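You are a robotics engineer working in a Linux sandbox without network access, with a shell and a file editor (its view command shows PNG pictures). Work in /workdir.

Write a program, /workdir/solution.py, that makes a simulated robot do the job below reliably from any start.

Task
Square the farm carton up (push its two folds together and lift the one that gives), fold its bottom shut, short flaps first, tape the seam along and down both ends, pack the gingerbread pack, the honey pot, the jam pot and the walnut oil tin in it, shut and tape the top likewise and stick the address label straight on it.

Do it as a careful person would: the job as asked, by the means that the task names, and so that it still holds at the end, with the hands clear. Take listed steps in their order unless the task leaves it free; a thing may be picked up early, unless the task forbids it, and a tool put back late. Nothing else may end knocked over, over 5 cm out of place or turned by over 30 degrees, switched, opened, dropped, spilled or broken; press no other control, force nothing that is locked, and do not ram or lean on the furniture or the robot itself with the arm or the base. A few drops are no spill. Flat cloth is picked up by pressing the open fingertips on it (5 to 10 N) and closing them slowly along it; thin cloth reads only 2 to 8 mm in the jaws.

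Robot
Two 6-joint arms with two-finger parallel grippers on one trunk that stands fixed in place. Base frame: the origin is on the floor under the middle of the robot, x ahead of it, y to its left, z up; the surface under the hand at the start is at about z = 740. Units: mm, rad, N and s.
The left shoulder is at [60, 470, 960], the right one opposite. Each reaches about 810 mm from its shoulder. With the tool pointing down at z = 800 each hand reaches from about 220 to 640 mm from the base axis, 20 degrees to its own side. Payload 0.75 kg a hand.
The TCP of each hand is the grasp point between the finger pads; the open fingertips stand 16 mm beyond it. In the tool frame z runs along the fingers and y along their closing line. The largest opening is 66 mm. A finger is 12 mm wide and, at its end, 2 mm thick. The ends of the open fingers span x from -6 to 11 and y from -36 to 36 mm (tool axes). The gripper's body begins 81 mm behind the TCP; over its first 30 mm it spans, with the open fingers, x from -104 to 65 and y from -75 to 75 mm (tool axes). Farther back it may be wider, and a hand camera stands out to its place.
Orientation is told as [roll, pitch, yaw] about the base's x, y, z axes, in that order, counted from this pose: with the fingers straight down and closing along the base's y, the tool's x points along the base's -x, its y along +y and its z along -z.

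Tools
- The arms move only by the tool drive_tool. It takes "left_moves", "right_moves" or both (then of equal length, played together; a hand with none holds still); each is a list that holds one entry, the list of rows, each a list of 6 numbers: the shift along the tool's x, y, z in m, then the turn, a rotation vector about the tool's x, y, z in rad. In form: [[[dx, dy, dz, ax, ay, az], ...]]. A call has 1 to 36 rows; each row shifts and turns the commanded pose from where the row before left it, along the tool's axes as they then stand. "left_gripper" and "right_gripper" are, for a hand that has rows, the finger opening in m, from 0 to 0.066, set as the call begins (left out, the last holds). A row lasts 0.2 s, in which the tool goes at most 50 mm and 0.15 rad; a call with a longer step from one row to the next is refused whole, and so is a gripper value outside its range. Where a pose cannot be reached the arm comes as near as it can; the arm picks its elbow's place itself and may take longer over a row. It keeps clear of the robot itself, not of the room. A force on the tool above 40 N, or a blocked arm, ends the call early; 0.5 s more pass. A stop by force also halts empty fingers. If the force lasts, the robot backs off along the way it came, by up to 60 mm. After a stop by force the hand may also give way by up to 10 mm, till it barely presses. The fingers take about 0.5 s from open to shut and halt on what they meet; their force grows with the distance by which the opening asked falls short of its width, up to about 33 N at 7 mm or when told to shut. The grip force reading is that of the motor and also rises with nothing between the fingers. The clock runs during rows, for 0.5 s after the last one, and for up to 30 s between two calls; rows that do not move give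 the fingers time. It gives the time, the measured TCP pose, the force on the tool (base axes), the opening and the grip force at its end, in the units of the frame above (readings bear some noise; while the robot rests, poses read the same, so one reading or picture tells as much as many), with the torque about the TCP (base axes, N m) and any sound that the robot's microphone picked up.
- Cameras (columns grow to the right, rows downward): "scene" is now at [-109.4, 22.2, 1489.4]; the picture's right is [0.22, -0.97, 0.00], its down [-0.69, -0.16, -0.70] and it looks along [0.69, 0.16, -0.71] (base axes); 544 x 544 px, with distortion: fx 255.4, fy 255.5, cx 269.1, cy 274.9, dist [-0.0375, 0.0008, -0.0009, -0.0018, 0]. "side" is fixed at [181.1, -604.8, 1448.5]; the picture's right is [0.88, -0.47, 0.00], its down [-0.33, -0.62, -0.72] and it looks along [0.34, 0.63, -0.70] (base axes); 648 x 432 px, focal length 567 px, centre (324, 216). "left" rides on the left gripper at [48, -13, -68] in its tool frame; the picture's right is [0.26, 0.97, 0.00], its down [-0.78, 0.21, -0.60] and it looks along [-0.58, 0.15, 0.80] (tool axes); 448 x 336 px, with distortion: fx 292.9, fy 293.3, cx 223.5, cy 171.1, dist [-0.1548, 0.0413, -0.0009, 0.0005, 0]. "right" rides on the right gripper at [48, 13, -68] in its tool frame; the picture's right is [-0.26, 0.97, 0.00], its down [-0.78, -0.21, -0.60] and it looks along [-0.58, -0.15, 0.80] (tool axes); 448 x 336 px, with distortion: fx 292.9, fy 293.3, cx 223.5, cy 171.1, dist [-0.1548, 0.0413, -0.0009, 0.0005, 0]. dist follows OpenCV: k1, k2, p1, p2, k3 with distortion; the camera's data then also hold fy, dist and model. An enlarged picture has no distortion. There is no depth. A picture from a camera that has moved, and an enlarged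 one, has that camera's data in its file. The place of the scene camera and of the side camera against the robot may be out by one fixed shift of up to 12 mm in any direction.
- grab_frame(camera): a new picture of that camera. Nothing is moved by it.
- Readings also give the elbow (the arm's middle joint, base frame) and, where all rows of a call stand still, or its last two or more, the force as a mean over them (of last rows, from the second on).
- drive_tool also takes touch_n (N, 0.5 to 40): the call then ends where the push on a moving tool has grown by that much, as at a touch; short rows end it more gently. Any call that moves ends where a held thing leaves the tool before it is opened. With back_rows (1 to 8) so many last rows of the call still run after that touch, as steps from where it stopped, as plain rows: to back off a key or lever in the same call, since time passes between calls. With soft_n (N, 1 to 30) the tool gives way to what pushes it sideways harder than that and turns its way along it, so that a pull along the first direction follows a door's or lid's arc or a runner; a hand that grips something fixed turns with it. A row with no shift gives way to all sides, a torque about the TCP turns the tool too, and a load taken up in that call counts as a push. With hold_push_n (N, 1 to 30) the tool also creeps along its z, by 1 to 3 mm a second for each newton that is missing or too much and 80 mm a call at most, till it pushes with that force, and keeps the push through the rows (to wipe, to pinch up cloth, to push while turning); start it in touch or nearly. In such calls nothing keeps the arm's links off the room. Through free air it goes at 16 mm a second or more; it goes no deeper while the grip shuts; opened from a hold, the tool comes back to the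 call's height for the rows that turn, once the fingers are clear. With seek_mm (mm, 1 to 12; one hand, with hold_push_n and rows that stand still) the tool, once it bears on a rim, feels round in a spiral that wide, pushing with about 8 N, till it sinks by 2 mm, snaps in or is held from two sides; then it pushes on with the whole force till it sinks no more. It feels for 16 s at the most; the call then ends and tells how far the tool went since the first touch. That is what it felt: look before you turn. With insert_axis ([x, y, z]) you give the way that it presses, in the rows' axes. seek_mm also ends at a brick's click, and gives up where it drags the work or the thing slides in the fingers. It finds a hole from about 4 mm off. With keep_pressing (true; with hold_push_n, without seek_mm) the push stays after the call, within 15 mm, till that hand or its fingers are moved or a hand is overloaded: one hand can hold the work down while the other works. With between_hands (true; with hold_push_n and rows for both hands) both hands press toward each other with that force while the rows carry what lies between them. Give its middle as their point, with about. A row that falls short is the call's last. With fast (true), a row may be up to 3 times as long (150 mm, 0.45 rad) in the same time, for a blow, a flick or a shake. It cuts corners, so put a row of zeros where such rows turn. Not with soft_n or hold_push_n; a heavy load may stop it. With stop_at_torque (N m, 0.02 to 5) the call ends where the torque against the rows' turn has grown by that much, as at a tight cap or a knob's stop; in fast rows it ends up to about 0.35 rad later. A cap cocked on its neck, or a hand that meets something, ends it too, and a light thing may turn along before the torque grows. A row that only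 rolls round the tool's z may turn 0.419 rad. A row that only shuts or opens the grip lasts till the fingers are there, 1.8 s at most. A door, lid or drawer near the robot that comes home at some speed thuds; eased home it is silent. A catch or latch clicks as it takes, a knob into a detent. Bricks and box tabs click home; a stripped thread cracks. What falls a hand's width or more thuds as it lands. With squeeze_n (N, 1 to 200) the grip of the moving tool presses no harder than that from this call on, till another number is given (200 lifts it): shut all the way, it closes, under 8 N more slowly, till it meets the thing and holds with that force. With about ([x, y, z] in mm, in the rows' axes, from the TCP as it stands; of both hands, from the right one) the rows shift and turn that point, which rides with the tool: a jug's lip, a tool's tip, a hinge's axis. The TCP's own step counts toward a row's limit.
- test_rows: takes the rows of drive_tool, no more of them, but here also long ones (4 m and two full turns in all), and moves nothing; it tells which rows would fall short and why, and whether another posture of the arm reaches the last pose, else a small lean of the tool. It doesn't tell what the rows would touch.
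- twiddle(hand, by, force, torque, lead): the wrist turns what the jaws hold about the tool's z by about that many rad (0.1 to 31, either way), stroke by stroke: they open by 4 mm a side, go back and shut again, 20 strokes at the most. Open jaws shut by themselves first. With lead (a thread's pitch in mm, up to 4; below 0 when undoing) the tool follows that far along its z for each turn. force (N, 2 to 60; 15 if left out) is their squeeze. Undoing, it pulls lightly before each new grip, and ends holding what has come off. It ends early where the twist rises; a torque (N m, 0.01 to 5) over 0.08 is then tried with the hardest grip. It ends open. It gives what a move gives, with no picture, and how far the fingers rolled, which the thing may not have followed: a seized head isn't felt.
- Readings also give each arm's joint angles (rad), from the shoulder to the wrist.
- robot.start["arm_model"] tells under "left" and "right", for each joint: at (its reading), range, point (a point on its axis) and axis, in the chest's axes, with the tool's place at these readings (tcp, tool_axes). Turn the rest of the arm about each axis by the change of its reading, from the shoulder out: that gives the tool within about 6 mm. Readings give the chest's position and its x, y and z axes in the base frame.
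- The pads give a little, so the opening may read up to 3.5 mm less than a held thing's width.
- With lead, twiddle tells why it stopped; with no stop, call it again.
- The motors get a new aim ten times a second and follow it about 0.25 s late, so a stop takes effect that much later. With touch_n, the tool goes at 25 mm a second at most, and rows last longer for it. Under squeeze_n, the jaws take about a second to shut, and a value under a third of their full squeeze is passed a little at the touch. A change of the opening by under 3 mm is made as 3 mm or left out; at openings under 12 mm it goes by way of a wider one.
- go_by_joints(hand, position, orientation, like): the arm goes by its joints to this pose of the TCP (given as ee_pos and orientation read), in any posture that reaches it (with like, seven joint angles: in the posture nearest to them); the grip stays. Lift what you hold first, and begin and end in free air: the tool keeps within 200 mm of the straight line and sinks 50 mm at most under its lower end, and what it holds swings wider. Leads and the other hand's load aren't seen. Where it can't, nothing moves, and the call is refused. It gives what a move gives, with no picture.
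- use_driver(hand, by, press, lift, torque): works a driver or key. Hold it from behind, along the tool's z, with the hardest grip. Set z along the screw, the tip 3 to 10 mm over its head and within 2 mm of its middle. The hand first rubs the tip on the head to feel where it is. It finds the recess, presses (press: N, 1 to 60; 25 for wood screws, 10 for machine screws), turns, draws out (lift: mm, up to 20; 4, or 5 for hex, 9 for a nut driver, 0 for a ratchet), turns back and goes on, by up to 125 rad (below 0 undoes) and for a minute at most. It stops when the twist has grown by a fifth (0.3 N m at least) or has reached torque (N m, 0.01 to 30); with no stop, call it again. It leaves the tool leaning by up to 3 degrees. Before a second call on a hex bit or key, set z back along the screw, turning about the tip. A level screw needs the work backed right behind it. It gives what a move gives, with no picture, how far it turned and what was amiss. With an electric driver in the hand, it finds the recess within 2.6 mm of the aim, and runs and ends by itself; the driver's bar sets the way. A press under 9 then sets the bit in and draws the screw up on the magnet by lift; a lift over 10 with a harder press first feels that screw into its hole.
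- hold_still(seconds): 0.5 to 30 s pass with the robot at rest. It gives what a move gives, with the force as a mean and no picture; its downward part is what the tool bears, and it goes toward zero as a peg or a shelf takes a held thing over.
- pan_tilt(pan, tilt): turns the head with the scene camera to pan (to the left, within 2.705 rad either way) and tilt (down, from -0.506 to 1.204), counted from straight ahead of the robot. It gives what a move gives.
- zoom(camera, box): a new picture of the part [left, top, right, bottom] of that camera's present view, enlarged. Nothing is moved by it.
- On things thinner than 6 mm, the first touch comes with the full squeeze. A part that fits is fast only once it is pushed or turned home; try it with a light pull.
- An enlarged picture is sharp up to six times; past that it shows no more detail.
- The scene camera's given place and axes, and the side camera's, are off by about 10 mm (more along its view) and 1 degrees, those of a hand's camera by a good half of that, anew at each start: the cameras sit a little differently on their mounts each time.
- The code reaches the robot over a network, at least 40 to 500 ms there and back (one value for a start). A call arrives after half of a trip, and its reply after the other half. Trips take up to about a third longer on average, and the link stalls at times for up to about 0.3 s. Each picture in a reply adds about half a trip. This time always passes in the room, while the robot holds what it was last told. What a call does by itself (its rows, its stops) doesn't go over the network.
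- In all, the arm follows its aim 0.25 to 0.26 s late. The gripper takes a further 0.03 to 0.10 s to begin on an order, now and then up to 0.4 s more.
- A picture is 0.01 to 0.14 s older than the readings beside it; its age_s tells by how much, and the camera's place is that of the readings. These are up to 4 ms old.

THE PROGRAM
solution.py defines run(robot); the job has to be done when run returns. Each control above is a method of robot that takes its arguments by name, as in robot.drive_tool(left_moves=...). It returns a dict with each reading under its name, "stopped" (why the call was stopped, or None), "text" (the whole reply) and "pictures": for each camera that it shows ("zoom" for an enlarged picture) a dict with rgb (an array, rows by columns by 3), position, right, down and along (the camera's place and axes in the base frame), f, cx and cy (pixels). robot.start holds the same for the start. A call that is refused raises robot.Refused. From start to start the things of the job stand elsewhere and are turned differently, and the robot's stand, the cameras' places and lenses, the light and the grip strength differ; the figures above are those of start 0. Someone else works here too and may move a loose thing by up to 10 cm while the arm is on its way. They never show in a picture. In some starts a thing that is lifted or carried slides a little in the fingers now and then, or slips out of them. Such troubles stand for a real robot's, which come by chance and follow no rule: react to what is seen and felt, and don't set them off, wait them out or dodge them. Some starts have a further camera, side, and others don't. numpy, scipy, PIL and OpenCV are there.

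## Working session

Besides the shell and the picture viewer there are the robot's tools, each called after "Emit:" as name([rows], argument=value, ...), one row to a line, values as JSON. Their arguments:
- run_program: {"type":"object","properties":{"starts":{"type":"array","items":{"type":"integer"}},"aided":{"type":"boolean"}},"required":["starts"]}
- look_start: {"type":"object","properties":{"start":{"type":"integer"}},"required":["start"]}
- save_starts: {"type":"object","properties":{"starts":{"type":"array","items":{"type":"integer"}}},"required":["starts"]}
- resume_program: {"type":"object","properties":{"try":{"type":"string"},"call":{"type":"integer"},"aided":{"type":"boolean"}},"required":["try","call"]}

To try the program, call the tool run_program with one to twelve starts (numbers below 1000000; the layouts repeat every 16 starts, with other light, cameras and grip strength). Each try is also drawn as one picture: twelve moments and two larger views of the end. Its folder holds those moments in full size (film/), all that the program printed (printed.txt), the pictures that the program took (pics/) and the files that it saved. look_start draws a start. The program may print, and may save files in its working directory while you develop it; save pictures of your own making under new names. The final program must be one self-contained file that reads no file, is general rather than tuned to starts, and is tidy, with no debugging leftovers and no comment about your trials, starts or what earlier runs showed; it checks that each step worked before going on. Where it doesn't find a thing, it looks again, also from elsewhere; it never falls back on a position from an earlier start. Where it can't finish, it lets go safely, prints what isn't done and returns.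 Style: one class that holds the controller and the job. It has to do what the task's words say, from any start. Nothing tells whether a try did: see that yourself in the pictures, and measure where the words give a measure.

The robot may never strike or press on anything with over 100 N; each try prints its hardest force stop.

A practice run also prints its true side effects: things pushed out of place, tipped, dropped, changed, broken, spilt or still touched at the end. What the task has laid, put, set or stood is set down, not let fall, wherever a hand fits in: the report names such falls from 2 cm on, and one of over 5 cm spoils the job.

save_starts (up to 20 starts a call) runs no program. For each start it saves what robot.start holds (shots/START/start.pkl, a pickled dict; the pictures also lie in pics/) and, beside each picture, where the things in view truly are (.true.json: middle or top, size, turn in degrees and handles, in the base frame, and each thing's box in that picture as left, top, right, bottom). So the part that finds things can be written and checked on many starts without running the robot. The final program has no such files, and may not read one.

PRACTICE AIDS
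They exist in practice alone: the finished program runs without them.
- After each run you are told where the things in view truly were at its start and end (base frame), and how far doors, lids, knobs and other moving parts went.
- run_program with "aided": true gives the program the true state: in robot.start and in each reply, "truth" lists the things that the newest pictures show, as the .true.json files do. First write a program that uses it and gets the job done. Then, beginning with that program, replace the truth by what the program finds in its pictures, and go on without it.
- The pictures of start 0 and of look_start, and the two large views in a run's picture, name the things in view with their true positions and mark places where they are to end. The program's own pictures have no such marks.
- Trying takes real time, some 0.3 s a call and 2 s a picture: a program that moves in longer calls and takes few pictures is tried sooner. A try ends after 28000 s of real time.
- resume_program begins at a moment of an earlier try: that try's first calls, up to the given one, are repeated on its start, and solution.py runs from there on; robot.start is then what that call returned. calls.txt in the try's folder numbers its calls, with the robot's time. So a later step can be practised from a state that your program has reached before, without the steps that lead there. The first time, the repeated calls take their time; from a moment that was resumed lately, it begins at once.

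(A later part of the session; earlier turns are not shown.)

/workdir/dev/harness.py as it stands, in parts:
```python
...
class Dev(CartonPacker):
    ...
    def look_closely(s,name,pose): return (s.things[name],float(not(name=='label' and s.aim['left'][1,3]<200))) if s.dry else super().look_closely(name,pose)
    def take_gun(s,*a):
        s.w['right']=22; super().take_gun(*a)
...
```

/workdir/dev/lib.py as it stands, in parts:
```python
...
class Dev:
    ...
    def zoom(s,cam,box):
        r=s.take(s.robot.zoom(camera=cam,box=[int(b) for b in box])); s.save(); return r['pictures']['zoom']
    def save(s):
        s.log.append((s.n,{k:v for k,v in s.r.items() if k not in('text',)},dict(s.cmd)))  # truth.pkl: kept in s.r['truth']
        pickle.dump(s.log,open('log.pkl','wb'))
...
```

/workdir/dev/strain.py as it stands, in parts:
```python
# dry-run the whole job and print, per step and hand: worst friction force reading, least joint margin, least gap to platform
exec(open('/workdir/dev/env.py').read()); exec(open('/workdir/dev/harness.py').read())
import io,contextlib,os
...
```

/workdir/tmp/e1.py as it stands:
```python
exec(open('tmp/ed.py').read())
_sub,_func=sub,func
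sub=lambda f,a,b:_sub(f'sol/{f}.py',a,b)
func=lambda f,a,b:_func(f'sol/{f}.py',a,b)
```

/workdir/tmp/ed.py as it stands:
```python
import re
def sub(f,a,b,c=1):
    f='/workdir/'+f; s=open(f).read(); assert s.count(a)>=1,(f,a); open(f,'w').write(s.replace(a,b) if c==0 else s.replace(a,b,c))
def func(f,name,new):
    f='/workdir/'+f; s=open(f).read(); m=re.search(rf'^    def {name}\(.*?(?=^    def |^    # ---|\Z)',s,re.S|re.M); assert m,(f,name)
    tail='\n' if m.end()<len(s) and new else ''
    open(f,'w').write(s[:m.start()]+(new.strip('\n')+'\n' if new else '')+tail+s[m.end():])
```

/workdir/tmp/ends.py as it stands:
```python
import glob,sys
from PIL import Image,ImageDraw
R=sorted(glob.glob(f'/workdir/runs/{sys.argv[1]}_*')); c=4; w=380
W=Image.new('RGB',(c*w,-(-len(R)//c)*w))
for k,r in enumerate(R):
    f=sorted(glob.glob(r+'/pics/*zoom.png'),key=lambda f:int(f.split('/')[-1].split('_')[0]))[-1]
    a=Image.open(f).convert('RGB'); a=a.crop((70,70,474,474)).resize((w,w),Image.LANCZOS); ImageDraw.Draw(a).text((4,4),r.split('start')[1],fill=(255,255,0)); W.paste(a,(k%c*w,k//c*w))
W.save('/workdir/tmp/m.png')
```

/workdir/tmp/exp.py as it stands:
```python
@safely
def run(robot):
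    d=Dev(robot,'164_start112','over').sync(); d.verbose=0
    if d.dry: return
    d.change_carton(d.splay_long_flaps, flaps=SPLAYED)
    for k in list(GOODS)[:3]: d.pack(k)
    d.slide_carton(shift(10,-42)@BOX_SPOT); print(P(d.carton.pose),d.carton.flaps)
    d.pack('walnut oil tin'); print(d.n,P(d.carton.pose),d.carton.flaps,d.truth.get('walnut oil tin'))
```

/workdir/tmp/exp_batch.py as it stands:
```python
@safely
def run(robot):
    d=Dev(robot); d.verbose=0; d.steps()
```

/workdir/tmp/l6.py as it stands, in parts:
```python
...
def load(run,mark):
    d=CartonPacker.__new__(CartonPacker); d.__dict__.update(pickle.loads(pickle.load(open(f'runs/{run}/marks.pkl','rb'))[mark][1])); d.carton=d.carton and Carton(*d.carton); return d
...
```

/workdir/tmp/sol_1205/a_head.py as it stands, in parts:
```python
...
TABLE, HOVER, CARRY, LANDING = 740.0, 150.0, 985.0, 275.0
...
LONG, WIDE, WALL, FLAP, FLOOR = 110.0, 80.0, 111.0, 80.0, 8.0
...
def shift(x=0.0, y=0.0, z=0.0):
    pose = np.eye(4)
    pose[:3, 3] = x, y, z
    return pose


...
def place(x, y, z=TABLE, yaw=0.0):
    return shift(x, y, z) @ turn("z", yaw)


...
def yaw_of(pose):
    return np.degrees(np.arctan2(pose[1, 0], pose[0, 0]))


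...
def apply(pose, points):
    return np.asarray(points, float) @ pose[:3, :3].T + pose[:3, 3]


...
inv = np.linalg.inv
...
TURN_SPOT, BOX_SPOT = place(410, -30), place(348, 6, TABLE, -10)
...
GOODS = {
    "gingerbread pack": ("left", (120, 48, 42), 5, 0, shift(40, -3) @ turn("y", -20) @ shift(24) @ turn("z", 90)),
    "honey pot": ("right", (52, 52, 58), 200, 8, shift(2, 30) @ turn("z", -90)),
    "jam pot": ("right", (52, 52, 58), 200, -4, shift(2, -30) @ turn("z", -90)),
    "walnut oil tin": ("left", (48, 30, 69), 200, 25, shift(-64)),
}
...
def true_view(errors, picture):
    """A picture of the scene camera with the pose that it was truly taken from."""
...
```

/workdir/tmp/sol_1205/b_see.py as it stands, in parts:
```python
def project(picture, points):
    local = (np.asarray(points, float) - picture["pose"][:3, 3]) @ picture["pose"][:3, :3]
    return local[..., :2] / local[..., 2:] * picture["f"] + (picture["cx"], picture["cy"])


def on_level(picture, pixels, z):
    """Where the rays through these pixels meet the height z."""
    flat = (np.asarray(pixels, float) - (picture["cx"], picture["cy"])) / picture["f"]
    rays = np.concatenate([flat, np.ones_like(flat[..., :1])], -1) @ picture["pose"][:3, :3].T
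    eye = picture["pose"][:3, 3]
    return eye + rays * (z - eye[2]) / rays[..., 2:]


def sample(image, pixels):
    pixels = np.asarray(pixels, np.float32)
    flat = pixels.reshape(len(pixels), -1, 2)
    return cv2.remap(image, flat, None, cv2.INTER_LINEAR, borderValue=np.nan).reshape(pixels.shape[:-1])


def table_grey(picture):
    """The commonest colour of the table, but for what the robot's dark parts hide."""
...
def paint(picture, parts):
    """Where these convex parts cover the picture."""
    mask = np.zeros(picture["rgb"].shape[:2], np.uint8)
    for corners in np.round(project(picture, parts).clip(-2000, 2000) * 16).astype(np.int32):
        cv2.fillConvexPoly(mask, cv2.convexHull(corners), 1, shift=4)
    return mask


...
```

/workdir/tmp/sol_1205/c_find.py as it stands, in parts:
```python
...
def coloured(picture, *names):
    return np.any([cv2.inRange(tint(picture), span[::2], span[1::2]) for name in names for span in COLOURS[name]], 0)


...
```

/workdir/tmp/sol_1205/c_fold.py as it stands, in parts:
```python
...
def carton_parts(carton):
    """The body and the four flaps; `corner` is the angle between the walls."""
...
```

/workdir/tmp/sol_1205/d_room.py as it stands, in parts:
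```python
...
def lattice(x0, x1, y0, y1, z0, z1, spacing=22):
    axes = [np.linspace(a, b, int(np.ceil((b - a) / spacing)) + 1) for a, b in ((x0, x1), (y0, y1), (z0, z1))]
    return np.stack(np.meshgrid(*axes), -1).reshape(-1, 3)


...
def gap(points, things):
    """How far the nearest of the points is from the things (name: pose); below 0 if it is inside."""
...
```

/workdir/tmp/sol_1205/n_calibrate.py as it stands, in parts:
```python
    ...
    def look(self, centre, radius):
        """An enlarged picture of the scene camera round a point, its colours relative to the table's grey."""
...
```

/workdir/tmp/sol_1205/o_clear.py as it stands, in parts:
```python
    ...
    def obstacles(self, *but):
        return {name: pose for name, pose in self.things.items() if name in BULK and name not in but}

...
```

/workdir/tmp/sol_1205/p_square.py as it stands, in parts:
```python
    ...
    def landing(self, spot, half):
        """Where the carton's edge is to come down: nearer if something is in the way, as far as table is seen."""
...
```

View /workdir/tmp/m2.png

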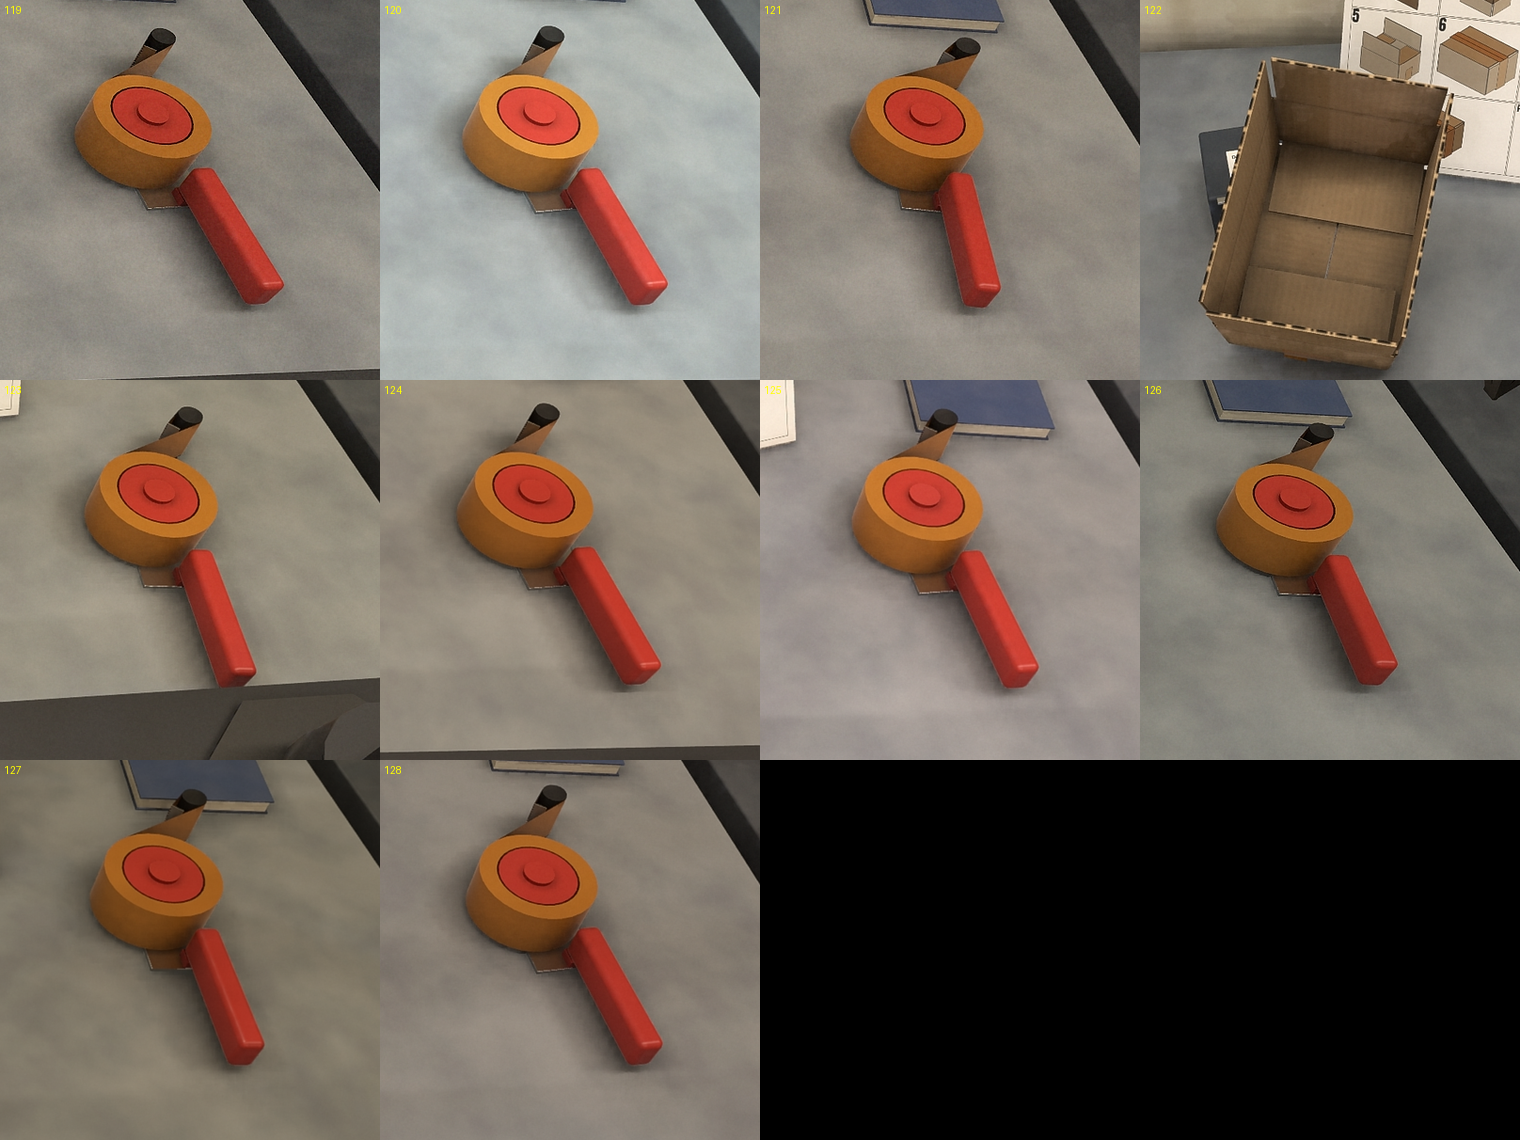

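View /workdir/tmp/m.png

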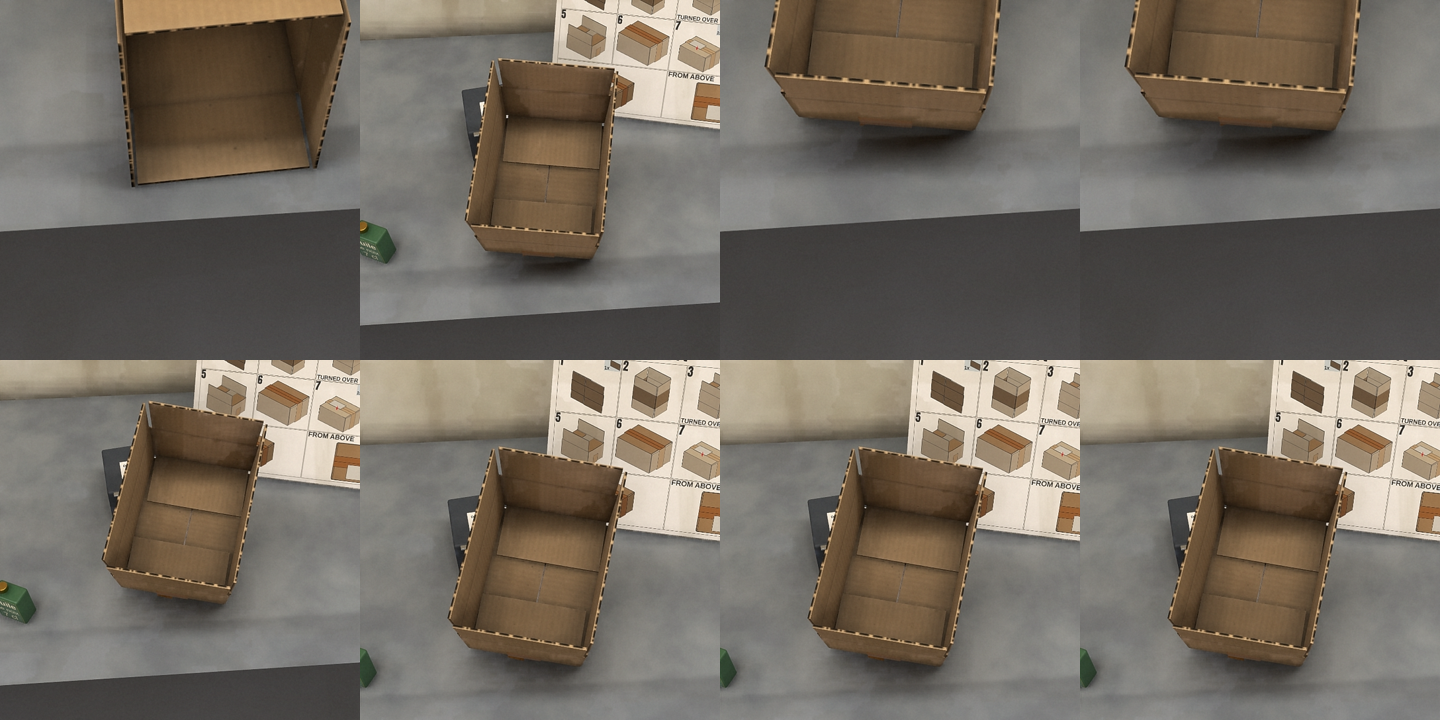

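```bash
cd /workdir; grep -n "def stand_up" -A42 sol/p_square.py | cut -d- -f2-; sed -n 1,29p sol/n_watch.py; sed -n '296,327p' runs/170_start122/calls.txt | awk '{printf "%s:%s:%s ", $1,$2, substr($4,1,1)}'; echo; ls runs/170_start122/film; python3 - <<'E'
import re
s=open('/workdir/tmp/ends.py').read().replace("))[-1]\n","))[-int(sys.argv[2]) if len(sys.argv)>2 else -1]\n").replace("w=380","w=300").replace("c=4","c=5")
open('/workdir/tmp/ends.py','w').write(s)
E
python3 tmp/ends.py 170 2
```

```text
85:    def stand_up(self, before, middle, half, corner, spot, height, pitch=52.0):
        """Pinches the two upright flaps of the lying carton, `half` from `middle`, and stands it at `spot`.

        The hands come in by way of `before`. The far lower edge lies `corner` behind and below the pinch.
        The wrists can't turn the whole way; the table rights the carton in the fingers as it is set down.
        """
        def pinch(pose, side, back=0.0):
            return pose @ shift(y=side * half) @ turn("y", -pitch) @ DOWN @ shift(z=-back)

        edge = self.landing(spot, half)
        for hand, side in SIDE.items():
            self.swing(hand, shift(0, side * 60, 110) @ pinch(before, side, 70), (0.9, -0.5, 2.3, 0, 0.6, 0.9))
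        self.both(lambda s: [shift(z=z) @ pinch(before, s, 70) for z in (90, 0)],
                  grip={"left": 66, "right": 66}, step=25)
        self.both(lambda s: pinch(middle, s), step=14)
        self.grip(left=0, right=0)
        most, way = pitch + 22, []
        landed = edge @ turn("y", most) @ shift(-corner[0], 0, corner[1]) @ turn("y", -most)
        for angle in np.linspace(0, most, 8):
            height_over = corner[0] * sin(angle) + corner[1] * cos(angle) + 20 - angle / 7
            way.append(at_height(blend(middle, landed, (angle / most) ** 3), TABLE + height_over) @ turn("y", angle))
        self.both(lambda s: [pinch(pose, s) for pose in way], step=14)
        way = [edge @ turn("y", angle) @ shift(-corner[0], 0, corner[1]) @ turn("y", held - angle)
               for angle, held in np.linspace((most, most), (92, pitch - 8), 5)]
        self.both(lambda s: pinch(way[0], s), step=7)
        self.both(lambda s: [pinch(pose, s) for pose in way], step=7, grip={"left": 0, "right": 0}, squeeze_n=5)
        self.grip(left=0, right=0, squeeze_n=200)
        way = [shift(z=18) @ way[-1]] + [spot @ shift(z=corner[0] + z) @ turn("y", pitch - 8) for z in (12, 4, -3)]
        self.both(lambda s: [pinch(pose, s) for pose in way], step=12)
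        self.grip(left=50, right=50)
        self.both(lambda s: spot @ shift(5, s * half, height + 44) @ DOWN, step=15)
        self.both(lambda s: spot @ shift(-25, s * (half + 45), height + 95) @ DOWN, step=20)

    def stand_bottom_up(self):
        """Stands the squared tube on its top flaps."""
        front, angle = self.carton.pose, self.carton.corner
        up = 103 / sin(angle)
        middle = front @ shift(-119, -up * cos(angle), 106)
        self.stand_up(middle @ shift(y=-(125 - up) * cos(angle)), middle, LONG, (255, up + 2),
                      FOLD_SPOT @ turn("z", 90) @ shift(up - WIDE), 2 * FLAP + WALL, 44)

    def square_up(self):
        self.note_backdrop()

    def evidence(self, picture, *colours):
        """Evidence for these colours; none from the arms, the things on the table or the backdrop."""
        rows, columns = np.indices(picture["rgb"].shape[:2])
        pixels = project(self.backdrop, on_level(picture, np.dstack([columns, rows]), TABLE))
        hidden = sample(self.backdrop["alike"], pixels) > 0
        for hand in SIDE:
            offsets, foot = arm_errors(self.errors, hand)
            frames, tool = arm_frames(hand, self.measured_joints(hand) + offsets)
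            arm = np.concatenate([apply(foot @ tool, HAND_COVER), apply(foot @ frames[3], FOREARM_COVER)])
            hidden |= (paint(picture, arm) > 0) & coloured(picture, "grey")
        for name, pose in self.obstacles("poster", "platform", "label", "open carton").items():
            thing = paint(picture, apply(pose, shape(*(block(*part) for part in BULK[name]))))
            hidden |= (cv2.dilate(thing, np.ones((7, 7))) > 0) & coloured(picture, *colours)
        own = cv2.medianBlur(np.uint8(coloured(picture, *colours)), 3) > 0
        return evidence_for(picture, own) * ~hidden

    def see_carton(self, *others, **changes):
        """The carton's place, fitted from how it was and the changes that are expected.

        One of the other guesses is taken only if it fits clearly better.
        """
        expected = self.carton._replace(**changes)
        for radius, reach, twists in ((250, 0, [0]), (400, 80, [0]), (400, 0, [-45, -25, 25, 45])):
            picture = self.look(carton_parts(expected).mean((0, 1)), radius)
            evidence = self.evidence(picture, "card", "shaded card", "tape")
            fits = [(fit_carton(picture, evidence, guess._replace(pose=shift(x, y) @ guess.pose @ turn("z", twist))),
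                     guess is expected) for guess in (expected, *others) for twist in twists
                    for x in {-reach, 0, reach} for y in {-reach, 0, reach}]
296:493.0:z 297:494.3:z 298:494.4:z 299:496.4:g 300:498.4:g 301:500.3:d 302:501.9:d 303:507.9:d 304:509.4:d 305:511.6:d 306:513.5:g 307:515.4:g 308:515.4:z 309:515.8:z 310:518.4:g 311:520.9:g 312:522.8:d 313:524.4:d 314:526.2:d 315:530.1:d 316:531.3:d 317:534.5:d 318:536.0:d 319:538.5:d 320:540.1:d 321:541.6:d 322:543.0:d 323:544.7:g 324:546.6:g 325:546.6:z 326:547.2:z 327:547.3:z 
00_0s.png
01_23s.png
02_63s.png
03_86s.png
04_110s.png
05_139s.png
06_197s.png
07_250s.png
08_309s.png
09_388s.png
10_539s.png
11_610s.png
```

View /workdir/tmp/m.png

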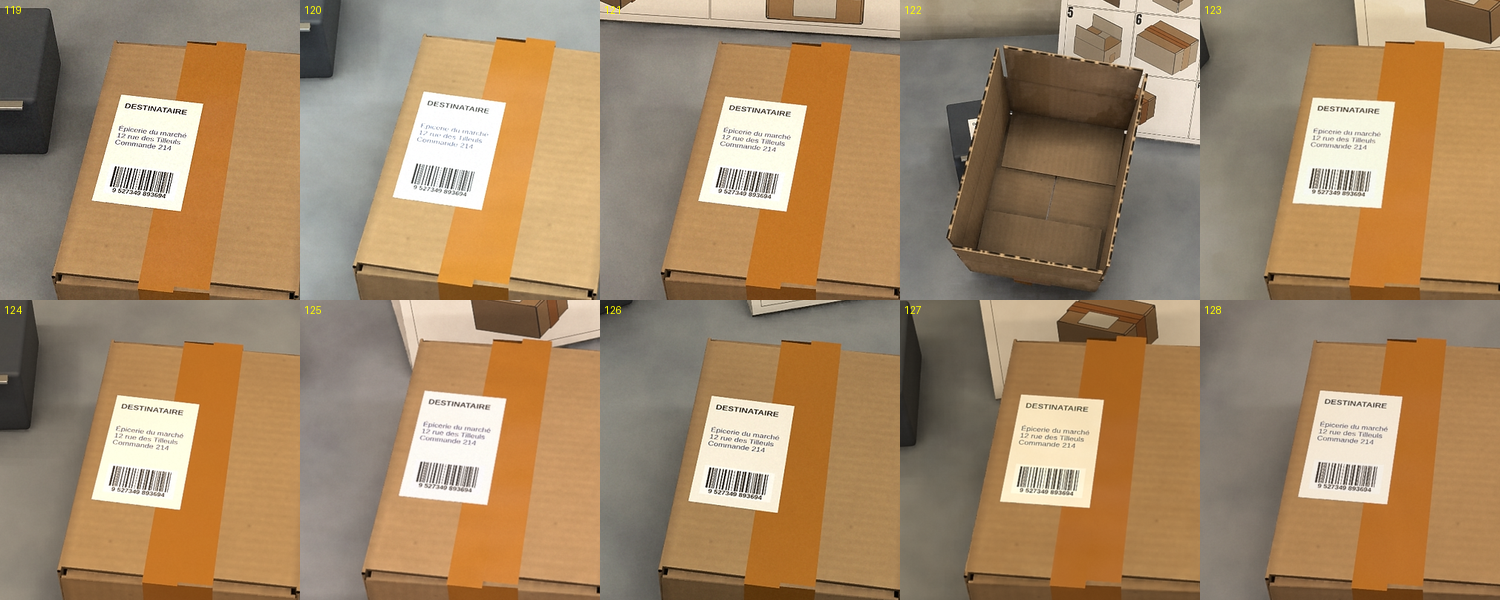

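```bash
cd /workdir; python3 - <<'E'
from PIL import Image
import numpy as np
r='/workdir/runs/170_start122/'
t=[Image.open(r+f).convert('RGB') for f in ('pics/340_zoom.png','film/10_539s.png')]
t=[np.array(a.resize((int(a.width*440/a.height),440))) for a in t]
Image.fromarray(np.hstack(t)).save('/workdir/tmp/m.png')
E
grep -n "def landing" -A16 sol/p_square.py | cut -d- -f2-; python3 - <<'E'
import sys; sys.path.insert(0,'/workdir/tmp')
import os; os.chdir('/workdir')
from l6 import *
for r,m in (('158_start106','taped'),('158_start110','taped'),('164_start118','taped'),('164_start114','taped')):
    d=load(r,m); e=d.landing(BOX_SPOT,WIDE+2); print(r,np.round(e[:3,3]),round(yaw_of(e)),np.round(d.things['label'][:2,3]),round(yaw_of(d.things['label'])))
E
```

```text
73:    def landing(self, spot, half):
        """Where the carton's edge is to come down: nearer if something is in the way, as far as table is seen."""
        covered = lattice(0, 2 * (LONG + WIDE - half) + 26, -half - 12, half + 12, 17, 77)
        edge = place(LANDING, spot[1, 3], TABLE - 7)
        while gap(apply(edge, covered), self.obstacles(*GOODS)) < 0 and edge[0, 3] > 240:
            picture = self.look((250, spot[1, 3], TABLE), 160)
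            strip = project(picture, apply(edge, lattice(max(-45, 228 - edge[0, 3]), -10, -half, half, 7, 7, 5)))
            if np.mean(sample(np.float32(coloured(picture, "grey")), strip)) < 0.9:
                break
            edge = shift(-12) @ edge
        return edge

    def stand_up(self, before, middle, half, corner, spot, height, pitch=52.0):
        """Pinches the two upright flaps of the lying carton, `half` from `middle`, and stands it at `spot`.

        The hands come in by way of `before`. The far lower edge lies `corner` behind and below the pinch.
        The wrists can't turn the whole way; the table rights the carton in the fingers as it is set down.Traceback (most recent call last):
  File "/workdir/solution.py", line 648, in call
    reply = getattr(self.robot, control)(**arguments)
                    ^^^^^^^^^^
AttributeError: 'CartonPacker' object has no attribute 'robot'

During handling of the above exception, another exception occurred:

Traceback (most recent call last):
  File "<stdin>", line 5, in <module>
  File "/workdir/solution.py", line 1393, in landing
    picture = self.look((250, spot[1, 3], TABLE), 160)
  File "/workdir/solution.py", line 837, in look
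    picture = self.call("zoom", camera="scene", box=[u - half, v - half, u + half, v + half])["pictures"]["zoom"]
              ~~~~~~~~~^^^^^^^^^^^^^^^^^^^^^^^^^^^^^^^^^^^^^^^^^^^^^^^^^^^^^^^^^^^^^^^^^^^^^^
  File "/workdir/solution.py", line 649, in call
    except self.robot.Refused as refusal:
           ^^^^^^^^^^
AttributeError: 'CartonPacker' object has no attribute 'robot'
```

View /workdir/tmp/m.png

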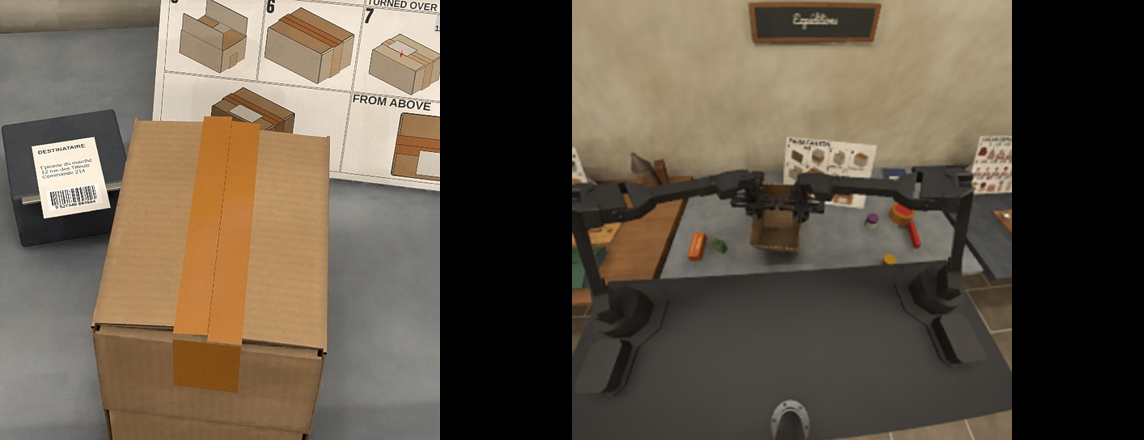

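```bash
cd /workdir; python3 - <<'E'
exec(open('tmp/e1.py').read())
func('p_square','landing','''    def landing(self, spot, half):
        """Where the carton's edge is to come down: nearer if something is in the way, as far as table is seen."""
        covered = lattice(0, 2 * (LONG + WIDE - half) + 26, -half - 12, half + 12, 17, 77)
        edge = place(LANDING, spot[1, 3], TABLE - 7)
        while gap(apply(edge, covered), self.obstacles(*GOODS)) < 0 and edge[0, 3] > 240:
            picture = self.look((250, spot[1, 3], TABLE), 160)
            strip = project(picture, apply(edge, lattice(max(-45, 228 - edge[0, 3]), -10, -140, 140, 7, 7, 5)))
            hidden = cv2.dilate(paint(picture, carton_parts(self.carton)), np.ones((31, 31)))
            table, hidden = (sample(np.float32(mask), strip) > 0.5 for mask in (coloured(picture, "grey"), hidden))
            if (table & ~hidden).sum() <= 0.85 * (~hidden).sum():
                break
            edge = shift(-12) @ edge
        return edge
''')
E
dev/final; cat > tmp/l8.py <<'E'
from l6 import *
import json
from PIL import Image
def pic(f,errors):
    j=json.load(open(f[:-3]+'json')); p={k:np.array(j[k]) for k in ('position','right','down','along')}; p.update(f=j['f'],cx=j['cx'],cy=j['cy'])
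    return true_view(errors,dict(p,rgb=cv2.GaussianBlur(np.float32(Image.open(f).convert('RGB')),(0,0),0.7)))
import cv2
for run in sorted(glob.glob('runs/15[78]_*')+glob.glob('runs/164_*')+['runs/170_start122']):
    own=run[5:8]!='170'
    try: d=load(run[5:] if own else '158_start106','taped')
    except KeyError: continue
    if not own: d.errors=0*d.errors; d.grey=None
    out=[]
    for f in sorted(glob.glob(run+'/pics/*zoom.png')):
        p=pic(f,d.errors) if json.load(open(f[:-3]+'json'))['f']>1000 else None
        if p is None: continue
        c=on_level(p,(272,272),TABLE); r=272/p['f']*apply(inv(p['pose']),c)[2]
        if abs(c[0]-250)<16 and abs(c[1]-6)<20 and abs(r-160)<6:
            p['rgb']/=d.grey if own else table_grey(pic(run+'/pics/006_zoom.png',d.errors))
            strip=project(p,apply(place(275,6,TABLE-7),lattice(-45,-10,-82,82,7,7,5)))
            out.append((f[-12:-9],round(float(np.mean(sample(np.float32(coloured(p,'grey')),strip))),2)))
    if out: print(run[5:],out)
E
python3 tmp/l8.py
```

```text
2100 solution.py
158_start106 [('340', 1.0), ('341', 1.0)]
164_start111 [('366', 1.0)]Traceback (most recent call last):
  File "/workdir/tmp/l8.py", line 19, in <module>
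    p['rgb']/=d.grey if own else table_grey(pic(run+'/pics/006_zoom.png',d.errors))
                                            ~~~^^^^^^^^^^^^^^^^^^^^^^^^^^^^^^^^^^^
  File "/workdir/tmp/l8.py", line 5, in pic
    j=json.load(open(f[:-3]+'json')); p={k:np.array(j[k]) for k in ('position','right','down','along')}; p.update(f=j['f'],cx=j['cx'],cy=j['cy'])
                ~~~~^^^^^^^^^^^^^^^
FileNotFoundError: [Errno 2] No such file or directory: 'runs/170_start122/pics/006_zoom.json'
```

```bash
cd /workdir; sed -i "s#pic(run+'/pics/006_zoom.png',d.errors)#pic(sorted(glob.glob(run+'/pics/*zoom.png'))[0],d.errors)#" tmp/l8.py; python3 tmp/l8.py | tail -1; cp tmp/exp_batch.py tmp/exp.py; python3 - <<'E'
s=open('/workdir/dev/harness.py').read()
if 'def landing' not in s:
    s=s.replace("    def take_gun(s,*a):","""    def landing(s,*a):
        if s.dry: return place(LANDING,a[0][1,3],TABLE-7)
        e=super().landing(*a)
        if e[0,3]<LANDING or gap(apply(e,lattice(0,2*(LONG+WIDE-a[1])+26,-a[1]-12,a[1]+12,17,77)),s.obstacles(*GOODS))<0: print(' landing',e[0,3],end=' ')
        return e
    def take_gun(s,*a):""",1)
    open('/workdir/dev/harness.py','w').write(s)
E
dev/b 10 -r
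```

```text
170_start122 [('353', 0.69), ('371', 0.98), ('372', 0.99)]
dry ok
```

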